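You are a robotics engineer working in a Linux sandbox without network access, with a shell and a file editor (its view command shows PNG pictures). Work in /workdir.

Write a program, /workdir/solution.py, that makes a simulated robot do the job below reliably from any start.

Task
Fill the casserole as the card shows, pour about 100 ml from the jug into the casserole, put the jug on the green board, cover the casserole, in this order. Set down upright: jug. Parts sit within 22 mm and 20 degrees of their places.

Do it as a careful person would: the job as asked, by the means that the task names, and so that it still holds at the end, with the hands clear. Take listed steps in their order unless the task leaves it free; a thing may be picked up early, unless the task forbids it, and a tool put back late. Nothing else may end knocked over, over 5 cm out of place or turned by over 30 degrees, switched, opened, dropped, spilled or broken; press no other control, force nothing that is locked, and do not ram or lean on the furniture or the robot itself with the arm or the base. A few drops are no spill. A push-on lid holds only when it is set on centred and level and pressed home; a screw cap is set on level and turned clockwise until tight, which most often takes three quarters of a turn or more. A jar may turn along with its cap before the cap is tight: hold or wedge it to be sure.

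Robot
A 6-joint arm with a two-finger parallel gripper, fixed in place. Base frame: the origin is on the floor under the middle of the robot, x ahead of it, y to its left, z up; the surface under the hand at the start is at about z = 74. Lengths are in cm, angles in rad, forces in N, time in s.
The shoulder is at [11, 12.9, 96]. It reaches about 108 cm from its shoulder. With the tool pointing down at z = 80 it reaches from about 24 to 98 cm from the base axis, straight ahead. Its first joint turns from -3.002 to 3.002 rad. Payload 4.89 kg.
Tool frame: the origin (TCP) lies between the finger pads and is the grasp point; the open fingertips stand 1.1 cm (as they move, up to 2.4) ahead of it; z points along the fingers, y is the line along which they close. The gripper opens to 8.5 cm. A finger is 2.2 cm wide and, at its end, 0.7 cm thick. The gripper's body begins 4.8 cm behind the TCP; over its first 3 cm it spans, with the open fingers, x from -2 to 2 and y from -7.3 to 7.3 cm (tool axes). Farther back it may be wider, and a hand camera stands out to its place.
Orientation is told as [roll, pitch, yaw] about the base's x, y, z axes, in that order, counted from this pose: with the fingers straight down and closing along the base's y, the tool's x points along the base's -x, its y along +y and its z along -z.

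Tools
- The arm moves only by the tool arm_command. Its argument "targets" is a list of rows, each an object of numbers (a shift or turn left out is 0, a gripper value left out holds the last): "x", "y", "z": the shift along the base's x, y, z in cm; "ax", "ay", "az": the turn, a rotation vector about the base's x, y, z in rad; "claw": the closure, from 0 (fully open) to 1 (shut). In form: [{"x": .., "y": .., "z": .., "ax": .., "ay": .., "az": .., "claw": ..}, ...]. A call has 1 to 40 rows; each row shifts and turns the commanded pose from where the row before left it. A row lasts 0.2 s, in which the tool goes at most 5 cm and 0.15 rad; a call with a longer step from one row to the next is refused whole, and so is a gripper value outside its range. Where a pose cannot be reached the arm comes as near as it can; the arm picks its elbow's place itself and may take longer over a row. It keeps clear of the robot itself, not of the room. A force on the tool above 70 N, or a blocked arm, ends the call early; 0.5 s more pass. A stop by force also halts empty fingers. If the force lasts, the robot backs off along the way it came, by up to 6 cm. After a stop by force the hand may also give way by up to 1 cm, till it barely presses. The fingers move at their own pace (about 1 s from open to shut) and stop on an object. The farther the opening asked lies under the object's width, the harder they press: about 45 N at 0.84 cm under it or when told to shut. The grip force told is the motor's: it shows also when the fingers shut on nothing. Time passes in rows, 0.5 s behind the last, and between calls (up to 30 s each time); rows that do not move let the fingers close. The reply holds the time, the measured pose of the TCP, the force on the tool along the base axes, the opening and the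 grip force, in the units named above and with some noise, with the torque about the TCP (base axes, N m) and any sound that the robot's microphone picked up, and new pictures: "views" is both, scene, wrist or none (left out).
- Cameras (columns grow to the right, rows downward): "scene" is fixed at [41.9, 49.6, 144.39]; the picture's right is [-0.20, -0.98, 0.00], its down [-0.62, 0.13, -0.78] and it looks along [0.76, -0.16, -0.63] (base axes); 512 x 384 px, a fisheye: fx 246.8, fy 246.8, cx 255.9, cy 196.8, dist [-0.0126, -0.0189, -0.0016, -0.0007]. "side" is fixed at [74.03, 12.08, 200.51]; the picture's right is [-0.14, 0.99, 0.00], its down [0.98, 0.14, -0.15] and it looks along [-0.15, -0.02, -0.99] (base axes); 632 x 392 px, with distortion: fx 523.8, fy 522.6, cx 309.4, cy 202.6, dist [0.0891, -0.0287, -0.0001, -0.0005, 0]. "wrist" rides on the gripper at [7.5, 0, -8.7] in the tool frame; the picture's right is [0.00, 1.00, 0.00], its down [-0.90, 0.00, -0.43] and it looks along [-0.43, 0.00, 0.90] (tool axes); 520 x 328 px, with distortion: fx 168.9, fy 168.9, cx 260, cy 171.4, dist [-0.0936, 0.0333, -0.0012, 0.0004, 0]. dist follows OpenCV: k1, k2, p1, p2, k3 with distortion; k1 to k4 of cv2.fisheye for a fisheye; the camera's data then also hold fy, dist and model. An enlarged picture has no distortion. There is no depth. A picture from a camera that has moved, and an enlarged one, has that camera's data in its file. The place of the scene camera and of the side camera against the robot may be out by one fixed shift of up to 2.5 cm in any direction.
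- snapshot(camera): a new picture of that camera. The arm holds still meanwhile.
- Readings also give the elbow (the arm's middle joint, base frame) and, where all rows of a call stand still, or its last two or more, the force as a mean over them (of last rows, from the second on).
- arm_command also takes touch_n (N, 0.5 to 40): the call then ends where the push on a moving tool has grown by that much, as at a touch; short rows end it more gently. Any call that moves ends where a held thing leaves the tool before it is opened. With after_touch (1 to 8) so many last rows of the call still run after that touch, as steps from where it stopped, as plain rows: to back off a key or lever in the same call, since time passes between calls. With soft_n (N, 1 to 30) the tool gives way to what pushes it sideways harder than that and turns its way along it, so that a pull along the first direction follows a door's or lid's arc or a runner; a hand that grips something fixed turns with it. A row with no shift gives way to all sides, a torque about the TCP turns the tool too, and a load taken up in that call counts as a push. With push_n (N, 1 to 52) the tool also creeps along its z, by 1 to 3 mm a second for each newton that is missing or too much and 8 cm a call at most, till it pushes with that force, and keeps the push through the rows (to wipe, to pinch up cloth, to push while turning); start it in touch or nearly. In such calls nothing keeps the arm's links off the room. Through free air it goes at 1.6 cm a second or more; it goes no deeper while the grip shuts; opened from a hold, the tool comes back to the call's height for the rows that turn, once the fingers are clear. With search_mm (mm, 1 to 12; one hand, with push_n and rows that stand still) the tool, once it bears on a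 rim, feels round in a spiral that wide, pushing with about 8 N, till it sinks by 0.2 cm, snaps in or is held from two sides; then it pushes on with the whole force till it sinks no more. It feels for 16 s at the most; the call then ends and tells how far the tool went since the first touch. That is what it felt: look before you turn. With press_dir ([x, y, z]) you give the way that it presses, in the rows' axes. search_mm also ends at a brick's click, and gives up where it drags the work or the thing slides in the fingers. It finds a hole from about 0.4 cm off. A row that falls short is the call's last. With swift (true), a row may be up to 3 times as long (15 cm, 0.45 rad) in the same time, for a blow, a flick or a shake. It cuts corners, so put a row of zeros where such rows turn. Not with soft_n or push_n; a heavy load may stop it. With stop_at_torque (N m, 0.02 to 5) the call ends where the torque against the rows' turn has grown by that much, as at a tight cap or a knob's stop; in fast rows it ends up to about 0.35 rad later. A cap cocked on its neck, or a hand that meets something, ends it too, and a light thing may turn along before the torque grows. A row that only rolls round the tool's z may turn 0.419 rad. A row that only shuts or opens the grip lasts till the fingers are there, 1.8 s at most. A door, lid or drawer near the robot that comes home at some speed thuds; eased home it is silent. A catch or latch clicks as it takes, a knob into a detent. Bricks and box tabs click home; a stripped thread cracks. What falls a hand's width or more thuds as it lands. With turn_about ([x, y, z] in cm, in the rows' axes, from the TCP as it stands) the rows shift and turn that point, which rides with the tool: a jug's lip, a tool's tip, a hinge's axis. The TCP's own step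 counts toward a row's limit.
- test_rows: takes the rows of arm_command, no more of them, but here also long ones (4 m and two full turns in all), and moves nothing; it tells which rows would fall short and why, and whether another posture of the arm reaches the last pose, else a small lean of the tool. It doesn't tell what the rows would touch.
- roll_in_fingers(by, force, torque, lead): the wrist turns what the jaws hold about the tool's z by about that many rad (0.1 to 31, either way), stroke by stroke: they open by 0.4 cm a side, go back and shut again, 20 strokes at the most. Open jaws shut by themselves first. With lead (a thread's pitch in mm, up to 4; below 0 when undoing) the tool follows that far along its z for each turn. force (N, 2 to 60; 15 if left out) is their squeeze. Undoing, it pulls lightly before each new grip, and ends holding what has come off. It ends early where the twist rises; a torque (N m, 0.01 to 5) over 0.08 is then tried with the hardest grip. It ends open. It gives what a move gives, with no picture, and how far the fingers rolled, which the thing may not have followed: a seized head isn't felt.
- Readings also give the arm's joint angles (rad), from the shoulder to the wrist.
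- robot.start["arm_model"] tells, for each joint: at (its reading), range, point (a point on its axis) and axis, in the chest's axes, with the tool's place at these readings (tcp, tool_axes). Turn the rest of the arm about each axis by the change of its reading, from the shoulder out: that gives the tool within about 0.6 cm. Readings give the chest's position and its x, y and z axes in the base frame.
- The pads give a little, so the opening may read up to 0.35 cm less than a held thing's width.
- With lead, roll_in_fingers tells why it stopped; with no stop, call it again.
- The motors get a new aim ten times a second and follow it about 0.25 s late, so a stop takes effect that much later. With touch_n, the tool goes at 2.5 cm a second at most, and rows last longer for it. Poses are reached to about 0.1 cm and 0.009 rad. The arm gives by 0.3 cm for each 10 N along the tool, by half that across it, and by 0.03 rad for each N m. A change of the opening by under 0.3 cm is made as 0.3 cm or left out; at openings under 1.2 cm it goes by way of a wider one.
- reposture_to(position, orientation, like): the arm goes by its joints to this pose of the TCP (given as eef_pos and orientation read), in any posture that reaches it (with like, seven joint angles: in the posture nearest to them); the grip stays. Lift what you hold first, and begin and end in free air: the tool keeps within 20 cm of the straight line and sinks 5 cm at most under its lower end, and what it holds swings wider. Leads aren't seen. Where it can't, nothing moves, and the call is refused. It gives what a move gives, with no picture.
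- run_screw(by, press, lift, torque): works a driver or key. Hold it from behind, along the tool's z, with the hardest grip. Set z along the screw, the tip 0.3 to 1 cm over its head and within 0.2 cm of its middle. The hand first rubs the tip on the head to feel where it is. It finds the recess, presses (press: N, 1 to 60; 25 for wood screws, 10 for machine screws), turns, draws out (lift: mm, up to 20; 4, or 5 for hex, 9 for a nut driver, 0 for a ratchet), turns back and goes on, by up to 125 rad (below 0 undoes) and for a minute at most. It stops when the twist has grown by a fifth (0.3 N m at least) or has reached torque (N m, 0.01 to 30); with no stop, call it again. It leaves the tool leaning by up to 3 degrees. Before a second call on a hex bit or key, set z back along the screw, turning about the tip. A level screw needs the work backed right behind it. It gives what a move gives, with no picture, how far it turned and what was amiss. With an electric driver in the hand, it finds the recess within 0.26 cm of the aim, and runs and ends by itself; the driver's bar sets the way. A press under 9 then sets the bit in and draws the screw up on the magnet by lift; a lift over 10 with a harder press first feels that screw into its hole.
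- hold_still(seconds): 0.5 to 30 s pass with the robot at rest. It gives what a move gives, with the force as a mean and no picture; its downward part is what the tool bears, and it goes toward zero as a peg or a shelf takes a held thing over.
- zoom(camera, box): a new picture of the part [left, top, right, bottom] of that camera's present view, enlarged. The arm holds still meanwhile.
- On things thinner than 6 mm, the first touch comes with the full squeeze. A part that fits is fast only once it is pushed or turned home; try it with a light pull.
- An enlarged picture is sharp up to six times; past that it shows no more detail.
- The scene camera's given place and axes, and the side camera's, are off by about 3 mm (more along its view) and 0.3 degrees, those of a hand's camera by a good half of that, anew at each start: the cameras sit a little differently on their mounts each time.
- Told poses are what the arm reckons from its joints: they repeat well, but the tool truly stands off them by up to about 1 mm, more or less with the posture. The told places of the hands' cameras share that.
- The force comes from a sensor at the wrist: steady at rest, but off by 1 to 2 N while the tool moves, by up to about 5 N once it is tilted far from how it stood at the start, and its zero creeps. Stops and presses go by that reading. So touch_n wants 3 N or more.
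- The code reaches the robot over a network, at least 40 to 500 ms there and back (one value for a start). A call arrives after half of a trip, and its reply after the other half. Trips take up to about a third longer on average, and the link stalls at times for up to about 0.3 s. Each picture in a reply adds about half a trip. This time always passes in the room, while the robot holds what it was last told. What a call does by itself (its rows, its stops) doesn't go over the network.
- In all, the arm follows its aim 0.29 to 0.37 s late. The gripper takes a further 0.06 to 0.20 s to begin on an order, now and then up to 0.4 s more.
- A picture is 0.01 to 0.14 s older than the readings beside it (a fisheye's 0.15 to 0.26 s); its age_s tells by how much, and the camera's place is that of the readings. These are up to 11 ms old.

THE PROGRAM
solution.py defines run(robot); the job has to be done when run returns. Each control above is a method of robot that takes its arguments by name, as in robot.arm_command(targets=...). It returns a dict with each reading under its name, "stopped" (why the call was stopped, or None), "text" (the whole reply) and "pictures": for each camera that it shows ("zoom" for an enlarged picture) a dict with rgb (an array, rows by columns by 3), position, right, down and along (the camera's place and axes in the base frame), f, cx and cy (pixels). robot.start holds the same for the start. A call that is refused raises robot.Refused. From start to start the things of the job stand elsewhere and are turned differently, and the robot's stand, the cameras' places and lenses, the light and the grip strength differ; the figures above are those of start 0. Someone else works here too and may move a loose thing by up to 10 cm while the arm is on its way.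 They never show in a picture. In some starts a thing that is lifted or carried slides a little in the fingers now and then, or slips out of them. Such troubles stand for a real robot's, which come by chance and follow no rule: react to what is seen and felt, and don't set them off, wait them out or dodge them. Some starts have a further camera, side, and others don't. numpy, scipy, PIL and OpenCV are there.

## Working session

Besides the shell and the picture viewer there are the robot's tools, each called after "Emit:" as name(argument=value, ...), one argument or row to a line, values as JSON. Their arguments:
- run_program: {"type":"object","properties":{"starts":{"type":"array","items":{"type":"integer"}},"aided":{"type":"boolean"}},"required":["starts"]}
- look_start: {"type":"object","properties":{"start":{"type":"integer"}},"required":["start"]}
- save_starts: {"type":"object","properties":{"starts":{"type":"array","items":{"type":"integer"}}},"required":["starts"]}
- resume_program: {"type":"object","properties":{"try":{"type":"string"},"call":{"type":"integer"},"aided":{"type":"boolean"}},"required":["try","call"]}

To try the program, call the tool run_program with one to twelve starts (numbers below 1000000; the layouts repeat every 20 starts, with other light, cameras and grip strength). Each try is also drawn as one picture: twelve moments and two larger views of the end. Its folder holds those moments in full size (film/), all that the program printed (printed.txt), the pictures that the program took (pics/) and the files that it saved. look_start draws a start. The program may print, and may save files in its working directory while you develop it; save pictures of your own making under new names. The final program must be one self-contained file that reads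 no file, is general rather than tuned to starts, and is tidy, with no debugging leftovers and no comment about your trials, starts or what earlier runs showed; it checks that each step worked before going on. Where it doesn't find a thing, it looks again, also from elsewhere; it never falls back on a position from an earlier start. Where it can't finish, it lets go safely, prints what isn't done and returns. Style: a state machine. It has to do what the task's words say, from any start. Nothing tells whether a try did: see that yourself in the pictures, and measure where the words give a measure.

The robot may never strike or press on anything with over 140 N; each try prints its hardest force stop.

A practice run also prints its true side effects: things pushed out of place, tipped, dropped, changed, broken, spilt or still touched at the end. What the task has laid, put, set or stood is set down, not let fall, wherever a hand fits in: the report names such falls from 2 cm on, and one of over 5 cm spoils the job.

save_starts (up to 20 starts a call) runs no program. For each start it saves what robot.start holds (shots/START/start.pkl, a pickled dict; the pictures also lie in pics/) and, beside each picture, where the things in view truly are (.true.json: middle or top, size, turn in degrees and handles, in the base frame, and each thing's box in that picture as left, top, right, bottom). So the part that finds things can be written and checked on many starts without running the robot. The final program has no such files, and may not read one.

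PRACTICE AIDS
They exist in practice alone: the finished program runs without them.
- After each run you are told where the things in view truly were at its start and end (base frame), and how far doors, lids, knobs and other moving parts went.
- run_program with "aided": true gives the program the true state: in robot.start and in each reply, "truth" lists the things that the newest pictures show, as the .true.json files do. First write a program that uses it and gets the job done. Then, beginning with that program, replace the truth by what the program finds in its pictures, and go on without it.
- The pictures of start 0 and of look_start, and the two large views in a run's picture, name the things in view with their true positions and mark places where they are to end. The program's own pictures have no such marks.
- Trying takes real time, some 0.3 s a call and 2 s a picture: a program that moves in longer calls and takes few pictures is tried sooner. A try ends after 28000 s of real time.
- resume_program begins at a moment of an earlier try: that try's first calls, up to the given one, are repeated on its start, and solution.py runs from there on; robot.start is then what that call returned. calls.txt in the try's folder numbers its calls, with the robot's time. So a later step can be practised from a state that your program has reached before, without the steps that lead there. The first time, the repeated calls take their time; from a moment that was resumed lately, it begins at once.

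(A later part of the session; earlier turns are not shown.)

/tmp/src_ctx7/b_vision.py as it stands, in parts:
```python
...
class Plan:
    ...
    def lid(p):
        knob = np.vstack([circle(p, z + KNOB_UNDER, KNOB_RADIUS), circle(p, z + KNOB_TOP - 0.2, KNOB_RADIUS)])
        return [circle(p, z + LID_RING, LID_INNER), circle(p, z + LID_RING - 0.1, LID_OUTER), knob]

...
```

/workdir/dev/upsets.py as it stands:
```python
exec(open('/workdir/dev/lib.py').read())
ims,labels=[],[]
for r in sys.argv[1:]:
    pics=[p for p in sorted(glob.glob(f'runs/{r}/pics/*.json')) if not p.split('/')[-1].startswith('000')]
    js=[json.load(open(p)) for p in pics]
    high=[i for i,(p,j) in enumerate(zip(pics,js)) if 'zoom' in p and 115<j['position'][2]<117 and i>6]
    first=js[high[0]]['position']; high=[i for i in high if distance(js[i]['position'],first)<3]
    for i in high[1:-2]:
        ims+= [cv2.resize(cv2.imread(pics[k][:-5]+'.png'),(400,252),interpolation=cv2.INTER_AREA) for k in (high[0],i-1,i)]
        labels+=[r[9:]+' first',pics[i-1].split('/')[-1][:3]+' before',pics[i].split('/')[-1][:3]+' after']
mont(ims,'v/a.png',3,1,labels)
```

View /workdir/v/a.png

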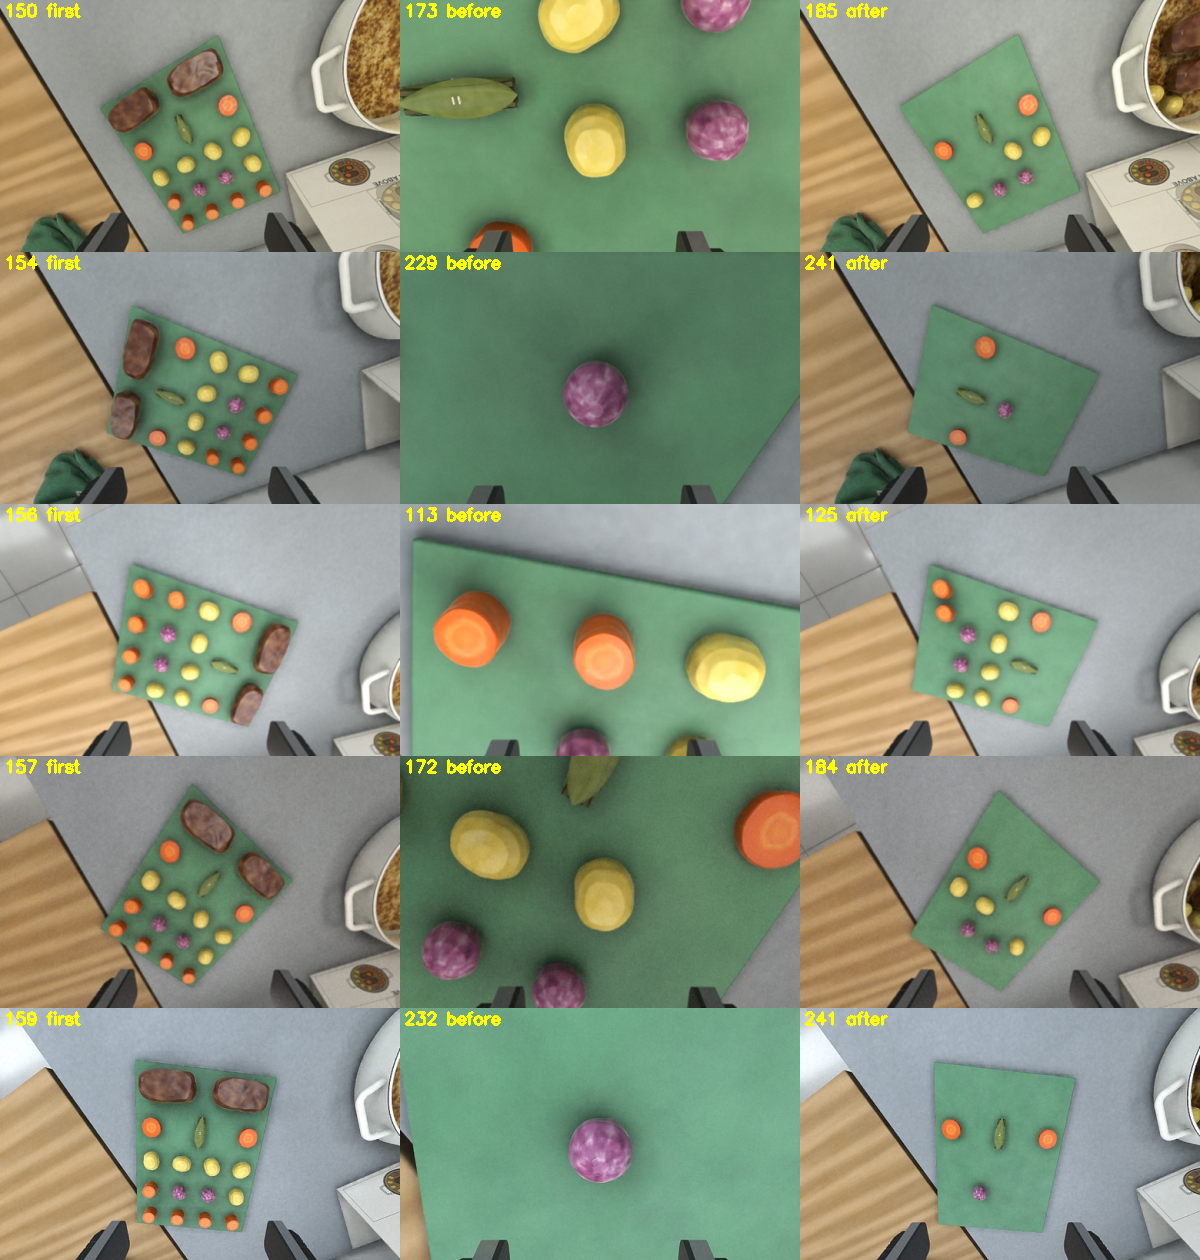

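Emit:
run_program(
  starts=[160,161,162,163,164,165,166,167,168,169],
)

```text
start 160: the program ran to its end; ended at 693 s after 319 calls; force stops 0; side effects: none; picture: runs/065_start160/film.png
truly, at the start (base frame, cm): casserole middle [69.1, 12.6, 78.3], turned -93.0 degrees; seared beef joint middle [66.6, -20.4, 76.7], turned 19.0 degrees; seared beef joint middle [79.1, -16.9, 76.7], turned 13.0 degrees; carrot chunk middle [70.7, -47.0, 76.2], turned 73.0 degrees; carrot chunk middle [76.9, -45.2, 76.2], turned 19.0 degrees; carrot chunk middle [83.1, -43.5, 76.2], turned 159.0 degrees; carrot chunk middle [89.2, -41.8, 76.2], turned 68.0 degrees; carrot chunk middle [69.0, -40.9, 76.2], turned 61.0 degrees; potato half middle [67.4, -34.8, 76.0], turned 107.0 degrees; potato half middle [73.5, -33.1, 76.0], turned -163.0 degrees; potato half middle [79.7, -31.4, 76.0], turned 131.0 degrees; potato half middle [85.9, -29.7, 76.0], turned 52.0 degrees; potato half middle [87.5, -35.7, 76.0], turned 122.0 degrees; peeled shallot middle [75.2, -39.2, 76.4], turned 22.0 degrees; peeled shallot middle [81.4, -37.5, 76.4], turned 103.0 degrees; carrot round middle [65.6, -28.4, 75.4], turned 129.0 degrees
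truly, at the end (base frame, cm): casserole middle [69.1, 12.6, 78.3], turned -93.0 degrees; seared beef joint middle [65.8, 12.8, 76.4], turned 86.0 degrees; seared beef joint middle [72.5, 12.3, 76.4], turned 87.0 degrees; carrot chunk middle [65.2, 20.5, 75.9], turned 45.0 degrees; carrot chunk middle [69.7, 21.5, 75.9], turned -42.0 degrees; carrot chunk middle [77.0, 16.7, 75.9], turned -144.0 degrees; carrot chunk middle [74.0, 20.1, 75.9], turned -27.0 degrees; carrot chunk middle [61.8, 17.5, 75.9], turned 61.0 degrees; potato half middle [61.2, 8.6, 75.8], turned -157.0 degrees; potato half middle [64.3, 4.9, 75.8], turned -124.0 degrees; potato half middle [68.8, 3.7, 75.8], turned 86.0 degrees; potato half middle [73.3, 4.7, 75.8], turned -59.0 degrees; potato half middle [76.6, 7.8, 75.8], turned 143.0 degrees; peeled shallot middle [60.2, 13.1, 76.2], turned 48.0 degrees; peeled shallot middle [77.9, 12.2, 76.2], turned 127.0 degrees; carrot round middle [66.1, 15.0, 78.9], turned 145.0 degrees
Trying again: the lid is no longer where it was.
Done: filled, 100 ml poured, the jug on the board, the lid on.

start 161: the program ran to its end; ended at 729 s after 324 calls; force stops 0; side effects: none; picture: runs/065_start161/film.png
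truly, at the start (base frame, cm): casserole middle [62.4, 13.7, 78.3], turned -81.0 degrees; seared beef joint middle [41.8, -12.7, 76.7], turned -8.0 degrees; seared beef joint middle [54.5, -15.4, 76.7], turned -14.0 degrees; carrot chunk middle [33.4, -38.3, 76.2], turned 45.0 degrees; carrot chunk middle [39.7, -39.6, 76.2], turned -8.0 degrees; carrot chunk middle [45.9, -40.8, 76.2], turned 132.0 degrees; carrot chunk middle [52.2, -42.1, 76.2], turned 41.0 degrees; carrot chunk middle [34.7, -32.1, 76.2], turned 34.0 degrees; potato half middle [35.9, -25.9, 76.0], turned 80.0 degrees; potato half middle [42.2, -27.2, 76.0], turned 170.0 degrees; potato half middle [48.5, -28.5, 76.0], turned 104.0 degrees; potato half middle [54.7, -29.8, 76.0], turned 24.0 degrees; potato half middle [53.5, -36.0, 76.0], turned 95.0 degrees; peeled shallot middle [40.9, -33.4, 76.4], turned -5.0 degrees; peeled shallot middle [47.2, -34.7, 76.4], turned 76.0 degrees; carrot round middle [37.3, -19.4, 75.4], turned 102.0 degrees
truly, at the end (base frame, cm): casserole middle [62.4, 13.7, 78.3], turned -81.0 degrees; seared beef joint middle [59.1, 13.1, 76.4], turned -82.0 degrees; seared beef joint middle [65.7, 14.3, 76.4], turned -81.0 degrees; carrot chunk middle [56.7, 20.6, 75.9], turned 49.0 degrees; carrot chunk middle [61.0, 22.4, 75.9], turned -39.0 degrees; carrot chunk middle [65.5, 21.9, 75.9], turned -113.0 degrees; carrot chunk middle [69.3, 19.3, 75.9], turned 123.0 degrees; carrot chunk middle [54.0, 16.9, 75.9], turned 61.0 degrees; potato half middle [55.5, 7.8, 75.8], turned -139.0 degrees; potato half middle [59.4, 5.2, 75.8], turned -108.0 degrees; potato half middle [64.1, 5.0, 75.8], turned 98.0 degrees; potato half middle [68.2, 6.8, 75.8], turned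 -51.0 degrees; potato half middle [70.8, 10.4, 75.8], turned 157.0 degrees; peeled shallot middle [53.4, 12.1, 76.2], turned 49.0 degrees; peeled shallot middle [71.0, 15.0, 76.2], turned 125.0 degrees; carrot round middle [58.9, 15.4, 78.9], turned 107.0 degrees
Trying again: the fingers closed on no carrot round.
Done: filled, 100 ml poured, the jug on the board, the lid on.

start 162: the program ran to its end; ended at 686 s after 323 calls; force stops 0; side effects: none; picture: runs/065_start162/film.png
truly, at the start (base frame, cm): casserole middle [66.0, -45.1, 78.3], turned -134.0 degrees; seared beef joint middle [23.8, -88.5, 76.7], turned 110.0 degrees; seared beef joint middle [20.1, -76.0, 76.7], turned 104.0 degrees; carrot chunk middle [50.3, -83.9, 76.2], turned 163.0 degrees; carrot chunk middle [48.5, -77.7, 76.2], turned 110.0 degrees; carrot chunk middle [46.7, -71.6, 76.2], turned -110.0 degrees; carrot chunk middle [44.8, -65.5, 76.2], turned 159.0 degrees; carrot chunk middle [44.2, -85.7, 76.2], turned 152.0 degrees; potato half middle [38.2, -87.4, 76.0], turned -162.0 degrees; potato half middle [36.4, -81.3, 76.0], turned -72.0 degrees; potato half middle [34.6, -75.2, 76.0], turned -138.0 degrees; potato half middle [32.8, -69.0, 76.0], turned 142.0 degrees; potato half middle [38.8, -67.2, 76.0], turned -147.0 degrees; peeled shallot middle [42.4, -79.5, 76.4], turned 113.0 degrees; peeled shallot middle [40.6, -73.4, 76.4], turned -166.0 degrees; carrot round middle [31.8, -89.3, 75.4], turned -140.0 degrees
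truly, at the end (base frame, cm): casserole middle [66.0, -45.1, 78.3], turned -134.0 degrees; seared beef joint middle [68.7, -47.2, 76.4], turned 44.0 degrees; seared beef joint middle [63.7, -42.8, 76.4], turned 47.0 degrees; carrot chunk middle [72.2, -39.1, 75.9], turned -91.0 degrees; carrot chunk middle [74.6, -47.5, 75.9], turned 156.0 degrees; carrot chunk middle [74.4, -42.9, 75.9], turned -35.0 degrees; carrot chunk middle [63.6, -36.5, 75.9], turned 144.0 degrees; carrot chunk middle [68.3, -36.4, 75.9], turned 113.0 degrees; potato half middle [63.8, -53.9, 75.8], turned -108.0 degrees; potato half middle [68.2, -53.7, 75.8], turned -74.0 degrees; potato half middle [60.0, -51.6, 75.8], turned -132.0 degrees; potato half middle [57.3, -47.9, 75.8], turned -166.0 degrees; potato half middle [57.5, -43.1, 75.8], turned -18.0 degrees; peeled shallot middle [72.2, -51.4, 76.2], turned 134.0 degrees; peeled shallot middle [59.6, -38.9, 76.2], turned -147.0 degrees; carrot round middle [66.6, -48.8, 78.9], turned -116.0 degrees
Trying again: the fingers closed on no carrot chunk.
Done: filled, 100 ml poured, the jug on the board, the lid on.

start 163: the program ran to its end; ended at 673 s after 304 calls; force stops 0; side effects: none; picture: runs/065_start163/film.png
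truly, at the start (base frame, cm): casserole middle [68.6, 18.2, 78.3], turned -92.0 degrees; seared beef joint middle [40.9, -22.3, 76.7], turned 82.0 degrees; seared beef joint middle [43.3, -9.6, 76.7], turned 77.0 degrees; carrot chunk middle [66.6, -30.3, 76.2], turned 136.0 degrees; carrot chunk middle [67.8, -24.1, 76.2], turned 83.0 degrees; carrot chunk middle [68.9, -17.8, 76.2], turned -137.0 degrees; carrot chunk middle [70.1, -11.5, 76.2], turned 132.0 degrees; carrot chunk middle [60.4, -29.2, 76.2], turned 125.0 degrees; potato half middle [54.2, -28.0, 76.0], turned 171.0 degrees; potato half middle [55.4, -21.7, 76.0], turned -99.0 degrees; potato half middle [56.6, -15.4, 76.0], turned -165.0 degrees; potato half middle [57.8, -9.1, 76.0], turned 115.0 degrees; potato half middle [63.9, -10.3, 76.0], turned -174.0 degrees; peeled shallot middle [61.6, -22.9, 76.4], turned 86.0 degrees; peeled shallot middle [62.8, -16.6, 76.4], turned 167.0 degrees; carrot round middle [47.6, -26.8, 75.4], turned -167.0 degrees
truly, at the end (base frame, cm): casserole middle [68.6, 18.2, 78.3], turned -92.0 degrees; seared beef joint middle [72.0, 18.2, 76.4], turned 88.0 degrees; seared beef joint middle [65.3, 18.1, 76.4], turned 88.0 degrees; carrot chunk middle [76.3, 22.5, 75.9], turned -169.0 degrees; carrot chunk middle [73.3, 25.7, 75.9], turned 162.0 degrees; carrot chunk middle [68.9, 27.0, 75.9], turned -34.0 degrees; carrot chunk middle [64.3, 26.1, 75.9], turned 81.0 degrees; carrot chunk middle [60.8, 22.9, 75.9], turned 121.0 degrees; potato half middle [72.9, 10.6, 75.8], turned 109.0 degrees; potato half middle [60.7, 13.8, 75.8], turned 31.0 degrees; potato half middle [68.5, 9.1, 75.8], turned -93.0 degrees; potato half middle [64.0, 10.4, 75.8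], turned -122.0 degrees; potato half middle [76.1, 13.7, 75.8], turned 148.0 degrees; peeled shallot middle [77.4, 18.0, 76.2], turned 106.0 degrees; peeled shallot middle [59.5, 18.4, 76.2], turned -179.0 degrees; carrot round middle [71.6, 15.9, 78.9], turned -141.0 degrees
Done: filled, 100 ml poured, the jug on the board, the lid on.

start 164: the program ran to its end; ended at 757 s after 325 calls; force stops 0; side effects: none; picture: runs/065_start164/film.png
truly, at the start (base frame, cm): casserole middle [63.6, -53.6, 78.3], turned -138.0 degrees; seared beef joint middle [13.4, -63.2, 76.7], turned 44.0 degrees; seared beef joint middle [23.3, -54.8, 76.7], turned 38.0 degrees; carrot chunk middle [28.4, -85.6, 76.2], turned 97.0 degrees; carrot chunk middle [33.3, -81.4, 76.2], turned 44.0 degrees; carrot chunk middle [38.1, -77.3, 76.2], turned -176.0 degrees; carrot chunk middle [43.0, -73.1, 76.2], turned 93.0 degrees; carrot chunk middle [24.3, -80.8, 76.2], turned 86.0 degrees; potato half middle [20.2, -76.0, 76.0], turned 132.0 degrees; potato half middle [25.1, -71.8, 76.0], turned -138.0 degrees; potato half middle [30.0, -67.7, 76.0], turned 156.0 degrees; potato half middle [34.8, -63.5, 76.0], turned 76.0 degrees; potato half middle [38.9, -68.3, 76.0], turned 147.0 degrees; peeled shallot middle [29.2, -76.6, 76.4], turned 47.0 degrees; peeled shallot middle [34.0, -72.5, 76.4], turned 128.0 degrees; carrot round middle [15.9, -70.9, 75.4], turned 154.0 degrees
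truly, at the end (base frame, cm): casserole middle [63.6, -53.6, 78.3], turned -138.0 degrees; seared beef joint middle [65.9, -55.9, 76.4], turned 42.0 degrees; seared beef joint middle [61.2, -51.3, 76.4], turned 43.0 degrees; carrot chunk middle [71.8, -56.3, 75.9], turned 155.0 degrees; carrot chunk middle [61.6, -44.9, 75.9], turned 42.0 degrees; carrot chunk middle [72.1, -51.8, 75.9], turned -96.0 degrees; carrot chunk middle [70.1, -47.7, 75.9], turned 19.0 degrees; carrot chunk middle [66.2, -45.1, 75.9], turned 25.0 degrees; potato half middle [60.9, -62.3, 75.8], turned 72.0 degrees; potato half middle [55.0, -55.7, 75.8], turned -161.0 degrees; potato half middle [57.1, -59.9, 75.8], turned -139.0 degrees; potato half middle [54.8, -51.0, 75.8], turned 159.0 degrees; potato half middle [65.5, -62.4, 75.8], turned 105.0 degrees; peeled shallot middle [69.5, -60.2, 76.2], turned 80.0 degrees; peeled shallot middle [57.4, -47.1, 76.2], turned 148.0 degrees; carrot round middle [63.9, -57.5, 78.9], turned -177.0 degrees
Trying again: the fingers closed on no carrot chunk.
Done: filled, 98 ml poured, the jug on the board, the lid on.

start 165: the program ran to its end; ended at 655 s after 306 calls; force stops 0; side effects: none; picture: runs/065_start165/film.png
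truly, at the start (base frame, cm): casserole middle [67.1, 8.9, 78.3], turned -93.0 degrees; seared beef joint middle [90.8, -41.6, 76.7], turned -162.0 degrees; seared beef joint middle [78.2, -45.0, 76.7], turned -167.0 degrees; carrot chunk middle [86.9, -15.0, 76.2], turned -108.0 degrees; carrot chunk middle [80.7, -16.7, 76.2], turned -161.0 degrees; carrot chunk middle [74.5, -18.4, 76.2], turned -22.0 degrees; carrot chunk middle [68.3, -20.0, 76.2], turned -112.0 degrees; carrot chunk middle [88.5, -21.1, 76.2], turned -120.0 degrees; potato half middle [90.1, -27.2, 76.0], turned -74.0 degrees; potato half middle [84.0, -28.9, 76.0], turned 17.0 degrees; potato half middle [77.8, -30.5, 76.0], turned -49.0 degrees; potato half middle [71.6, -32.2, 76.0], turned -129.0 degrees; potato half middle [70.0, -26.1, 76.0], turned -58.0 degrees; peeled shallot middle [82.3, -22.8, 76.4], turned -158.0 degrees; peeled shallot middle [76.1, -24.4, 76.4], turned -78.0 degrees; carrot round middle [91.9, -33.7, 75.4], turned -52.0 degrees
truly, at the end (base frame, cm): casserole middle [67.1, 8.9, 78.3], turned -93.0 degrees; seared beef joint middle [63.7, 9.0, 76.4], turned -92.0 degrees; seared beef joint middle [70.4, 8.8, 76.4], turned -92.0 degrees; carrot chunk middle [71.8, 16.3, 75.9], turned -101.0 degrees; carrot chunk middle [67.4, 17.8, 75.9], turned -61.0 degrees; carrot chunk middle [63.0, 16.8, 75.9], turned -70.0 degrees; carrot chunk middle [59.5, 13.9, 75.9], turned -127.0 degrees; carrot chunk middle [74.9, 13.1, 75.9], turned -77.0 degrees; potato half middle [74.5, 4.2, 75.8], turned -25.0 degrees; potato half middle [71.2, 1.1, 75.8], turned -61.0 degrees; potato half middle [66.9, 0.0, 75.8], turned -93.0 degrees; potato half middle [62.3, 1.2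, 75.8], turned -130.0 degrees; potato half middle [59.1, 4.7, 75.8], turned 28.0 degrees; peeled shallot middle [75.8, 8.6, 76.2], turned -144.0 degrees; peeled shallot middle [58.2, 9.3, 76.2], turned -61.0 degrees; carrot round middle [70.1, 6.7, 78.9], turned -38.0 degrees
Done: filled, 98 ml poured, the jug on the board, the lid on.

start 166: the program ran to its end; ended at 743 s after 355 calls; force stops 0; side effects: none; picture: runs/065_start166/film.png
truly, at the start (base frame, cm): casserole middle [70.2, 15.5, 78.3], turned -89.0 degrees; seared beef joint middle [60.3, -38.6, 76.7], turned 175.0 degrees; seared beef joint middle [47.4, -36.9, 76.7], turned 170.0 degrees; carrot chunk middle [66.9, -12.6, 76.2], turned -131.0 degrees; carrot chunk middle [60.6, -11.7, 76.2], turned 176.0 degrees; carrot chunk middle [54.3, -10.9, 76.2], turned -45.0 degrees; carrot chunk middle [47.9, -10.0, 76.2], turned -135.0 degrees; carrot chunk middle [66.1, -18.8, 76.2], turned -142.0 degrees; potato half middle [65.2, -25.1, 76.0], turned -97.0 degrees; potato half middle [58.9, -24.2, 76.0], turned -6.0 degrees; potato half middle [52.5, -23.3, 76.0], turned -72.0 degrees; potato half middle [46.2, -22.5, 76.0], turned -152.0 degrees; potato half middle [47.1, -16.2, 76.0], turned -81.0 degrees; peeled shallot middle [59.7, -18.0, 76.4], turned 179.0 degrees; peeled shallot middle [53.4, -17.1, 76.4], turned -101.0 degrees; carrot round middle [64.3, -31.7, 75.4], turned -74.0 degrees
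truly, at the end (base frame, cm): casserole middle [70.2, 15.5, 78.3], turned -89.0 degrees; seared beef joint middle [73.5, 15.4, 76.4], turned -90.0 degrees; seared beef joint middle [66.9, 15.5, 76.4], turned -88.0 degrees; carrot chunk middle [74.4, 23.2, 75.9], turned -58.0 degrees; carrot chunk middle [70.0, 24.3, 75.9], turned -79.0 degrees; carrot chunk middle [62.3, 19.9, 75.9], turned -156.0 degrees; carrot chunk middle [65.6, 23.1, 75.9], turned 179.0 degrees; carrot chunk middle [77.6, 20.0, 75.9], turned -94.0 degrees; potato half middle [78.0, 11.1, 75.8], turned -24.0 degrees; potato half middle [74.8, 7.9, 75.8], turned -51.0 degrees; potato half middle [70.4, 6.6, 75.8], turned -88.0 degrees; potato half middle [65.9, 7.5, 75.8], turned -118.0 degrees; potato half middle [62.5, 10.8, 75.8], turned 37.0 degrees; peeled shallot middle [79.0, 15.6, 76.2], turned -161.0 degrees; peeled shallot middle [61.2, 15.2, 76.2], turned -78.0 degrees; carrot round middle [73.4, 13.3, 78.9], turned -50.0 degrees
Trying again: the arm was stopped (stopped in row 6: the held thing left the tool; the commanded pose is now the measured one).
Trying again: the arm was stopped (stopped in row 6: the held thing left the tool; the commanded pose is now the measured one).
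Done: filled, 100 ml poured, the jug on the board, the lid on.

start 167: the program ran to its end; ended at 1015 s after 432 calls; force stops 0; side effects: none; picture: runs/065_start167/film.png
truly, at the start (base frame, cm): casserole middle [69.7, 15.0, 78.3], turned -88.0 degrees; seared beef joint middle [52.6, -20.9, 76.7], turned 25.0 degrees; seared beef joint middle [64.7, -16.0, 76.7], turned 20.0 degrees; carrot chunk middle [59.8, -46.8, 76.2], turned 79.0 degrees; carrot chunk middle [65.7, -44.4, 76.2], turned 26.0 degrees; carrot chunk middle [71.6, -42.0, 76.2], turned 165.0 degrees; carrot chunk middle [77.6, -39.6, 76.2], turned 75.0 degrees; carrot chunk middle [57.4, -40.9, 76.2], turned 67.0 degrees; potato half middle [55.0, -35.1, 76.0], turned 113.0 degrees; potato half middle [61.0, -32.7, 76.0], turned -156.0 degrees; potato half middle [66.9, -30.3, 76.0], turned 138.0 degrees; potato half middle [72.8, -27.9, 76.0], turned 58.0 degrees; potato half middle [75.2, -33.7, 76.0], turned 129.0 degrees; peeled shallot middle [63.3, -38.5, 76.4], turned 29.0 degrees; peeled shallot middle [69.3, -36.1, 76.4], turned 109.0 degrees; carrot round middle [52.5, -28.9, 75.4], turned 135.0 degrees
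truly, at the end (base frame, cm): casserole middle [69.7, 15.0, 78.3], turned -88.0 degrees; seared beef joint middle [66.4, 14.7, 76.4], turned 92.0 degrees; seared beef joint middle [73.1, 15.0, 76.4], turned 92.0 degrees; carrot chunk middle [65.0, 22.6, 75.9], turned 59.0 degrees; carrot chunk middle [69.4, 24.0, 75.9], turned -28.0 degrees; carrot chunk middle [73.8, 22.8, 75.9], turned -99.0 degrees; carrot chunk middle [77.2, 19.9, 75.9], turned 136.0 degrees; carrot chunk middle [61.8, 19.3, 75.9], turned -134.0 degrees; potato half middle [62.1, 10.2, 75.8], turned -152.0 degrees; potato half middle [65.7, 6.9, 75.8], turned -119.0 degrees; potato half middle [70.2, 6.2, 75.8], turned 94.0 degrees; potato half middle [74.6, 7.6, 75.8], turned -53.0 degrees; potato half middle [77.6, 10.9, 75.8], turned 145.0 degrees; peeled shallot middle [60.6, 14.7, 76.2], turned 48.0 degrees; peeled shallot middle [78.4, 15.4, 76.2], turned 140.0 degrees; carrot round middle [66.4, 17.2, 78.9], turned 164.0 degrees
Trying again: the fingers met something over the carrot chunk.
Trying again: the arm was stopped (stopped in row 6: the held thing left the tool; the commanded pose is now the measured one).
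Trying again: the arm was stopped (stopped in row 10: the held thing left the tool; the commanded pose is now the measured one).
Trying again: the arm was stopped (stopped in row 6: the held thing left the tool; the commanded pose is now the measured one).
Done: filled, 98 ml poured, the jug on the board, the lid on.

start 168: the program ran to its end; ended at 727 s after 305 calls; force stops 0; side effects: none; picture: runs/065_start168/film.png
truly, at the start (base frame, cm): casserole middle [62.4, -50.6, 78.3], turned -137.0 degrees; seared beef joint middle [21.1, -53.9, 76.7], turned -15.0 degrees; seared beef joint middle [33.5, -57.9, 76.7], turned -20.0 degrees; carrot chunk middle [10.0, -78.4, 76.2], turned 39.0 degrees; carrot chunk middle [16.1, -80.4, 76.2], turned -14.0 degrees; carrot chunk middle [22.2, -82.3, 76.2], turned 125.0 degrees; carrot chunk middle [28.3, -84.3, 76.2], turned 35.0 degrees; carrot chunk middle [11.9, -72.4, 76.2], turned 28.0 degrees; potato half middle [13.8, -66.4, 76.0], turned 73.0 degrees; potato half middle [19.9, -68.4, 76.0], turned 164.0 degrees; potato half middle [26.0, -70.3, 76.0], turned 98.0 degrees; potato half middle [32.1, -72.3, 76.0], turned 18.0 degrees; potato half middle [30.2, -78.3, 76.0], turned 89.0 degrees; peeled shallot middle [18.0, -74.4, 76.4], turned -11.0 degrees; peeled shallot middle [24.1, -76.3, 76.4], turned 69.0 degrees; carrot round middle [15.9, -60.0, 75.4], turned 96.0 degrees
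truly, at the end (base frame, cm): casserole middle [62.4, -50.4, 78.3], turned -137.0 degrees; seared beef joint middle [60.2, -48.0, 76.4], turned 42.0 degrees; seared beef joint middle [64.6, -53.0, 76.4], turned 42.0 degrees; carrot chunk middle [70.9, -53.0, 75.9], turned 109.0 degrees; carrot chunk middle [71.1, -48.6, 75.9], turned 80.0 degrees; carrot chunk middle [60.5, -41.6, 75.9], turned 127.0 degrees; carrot chunk middle [69.1, -44.3, 75.9], turned -27.0 degrees; carrot chunk middle [65.1, -41.9, 75.9], turned 5.0 degrees; potato half middle [56.1, -56.5, 75.8], turned 35.0 degrees; potato half middle [53.7, -47.8, 75.8], turned 161.0 degrees; potato half middle [60.0, -58.9, 75.8], turned 72.0 degrees; potato half middle [53.6, -52.6, 75.8], turned 14.0 degrees; potato half middle [64.4, -59.1, 75.8], turned 106.0 degrees; peeled shallot middle [56.3, -43.7, 76.2], turned 26.0 degrees; peeled shallot middle [68.4, -56.9, 76.2], turned 99.0 degrees; carrot round middle [61.9, -46.4, 78.9], turned 123.0 degrees
Done: filled, 99 ml poured, the jug on the board, the lid on.

start 169: the program ran to its end; ended at 731 s after 304 calls; force stops 0; side effects: none; picture: runs/065_start169/film.png
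truly, at the start (base frame, cm): casserole middle [61.6, -42.9, 78.3], turned -138.0 degrees; seared beef joint middle [33.2, -48.3, 76.7], turned -44.0 degrees; seared beef joint middle [42.1, -57.8, 76.7], turned -49.0 degrees; carrot chunk middle [11.5, -64.1, 76.2], turned 10.0 degrees; carrot chunk middle [15.9, -68.8, 76.2], turned -44.0 degrees; carrot chunk middle [20.2, -73.5, 76.2], turned 96.0 degrees; carrot chunk middle [24.6, -78.2, 76.2], turned 6.0 degrees; carrot chunk middle [16.2, -59.9, 76.2], turned -2.0 degrees; potato half middle [20.8, -55.6, 76.0], turned 44.0 degrees; potato half middle [25.1, -60.3, 76.0], turned 134.0 degrees; potato half middle [29.5, -65.0, 76.0], turned 69.0 degrees; potato half middle [33.8, -69.7, 76.0], turned -11.0 degrees; potato half middle [29.2, -73.9, 76.0], turned 59.0 degrees; peeled shallot middle [20.5, -64.6, 76.4], turned -41.0 degrees; peeled shallot middle [24.9, -69.2, 76.4], turned 40.0 degrees; carrot round middle [25.7, -51.0, 75.4], turned 66.0 degrees
truly, at the end (base frame, cm): casserole middle [61.6, -42.9, 78.3], turned -138.0 degrees; seared beef joint middle [59.4, -40.5, 76.4], turned 41.0 degrees; seared beef joint middle [63.8, -45.5, 76.4], turned 41.0 degrees; carrot chunk middle [64.4, -34.5, 75.9], turned -13.0 degrees; carrot chunk middle [68.2, -36.9, 75.9], turned -100.0 degrees; carrot chunk middle [70.3, -41.0, 75.9], turned -173.0 degrees; carrot chunk middle [70.1, -45.6, 75.9], turned 64.0 degrees; carrot chunk middle [59.7, -34.1, 75.9], turned 1.0 degrees; potato half middle [53.0, -40.3, 75.8], turned 160.0 degrees; potato half middle [52.8, -45.0, 75.8], turned -168.0 degrees; potato half middle [55.1, -49.1, 75.8], turned 40.0 degrees; potato half middle [59.0, -51.4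, 75.8], turned -106.0 degrees; potato half middle [63.5, -51.7, 75.8], turned 101.0 degrees; peeled shallot middle [55.5, -36.3, 76.2], turned -10.0 degrees; peeled shallot middle [67.6, -49.5, 76.2], turned 67.0 degrees; carrot round middle [61.1, -39.0, 78.9], turned 82.0 degrees
Done: filled, 101 ml poured, the jug on the board, the lid on.
```

```bash
cd /workdir && python dev/verify.py 065 && python dev/upsets.py 065_start161 065_start162 065_start164 065_start166 065_start167 && python - <<'E'
import cv2,numpy as np
a,b=cv2.imread('v/jug.png'),cv2.imread('v/lid.png'); cv2.imwrite('v/jl.png',np.vstack([a,b]))
i=cv2.imread('v/a.png'); print(i.shape); cv2.imwrite('v/a.png',cv2.resize(i,None,fx=.7,fy=.7,interpolation=cv2.INTER_AREA))
E
```

```text
(3024, 1200, 3)
```

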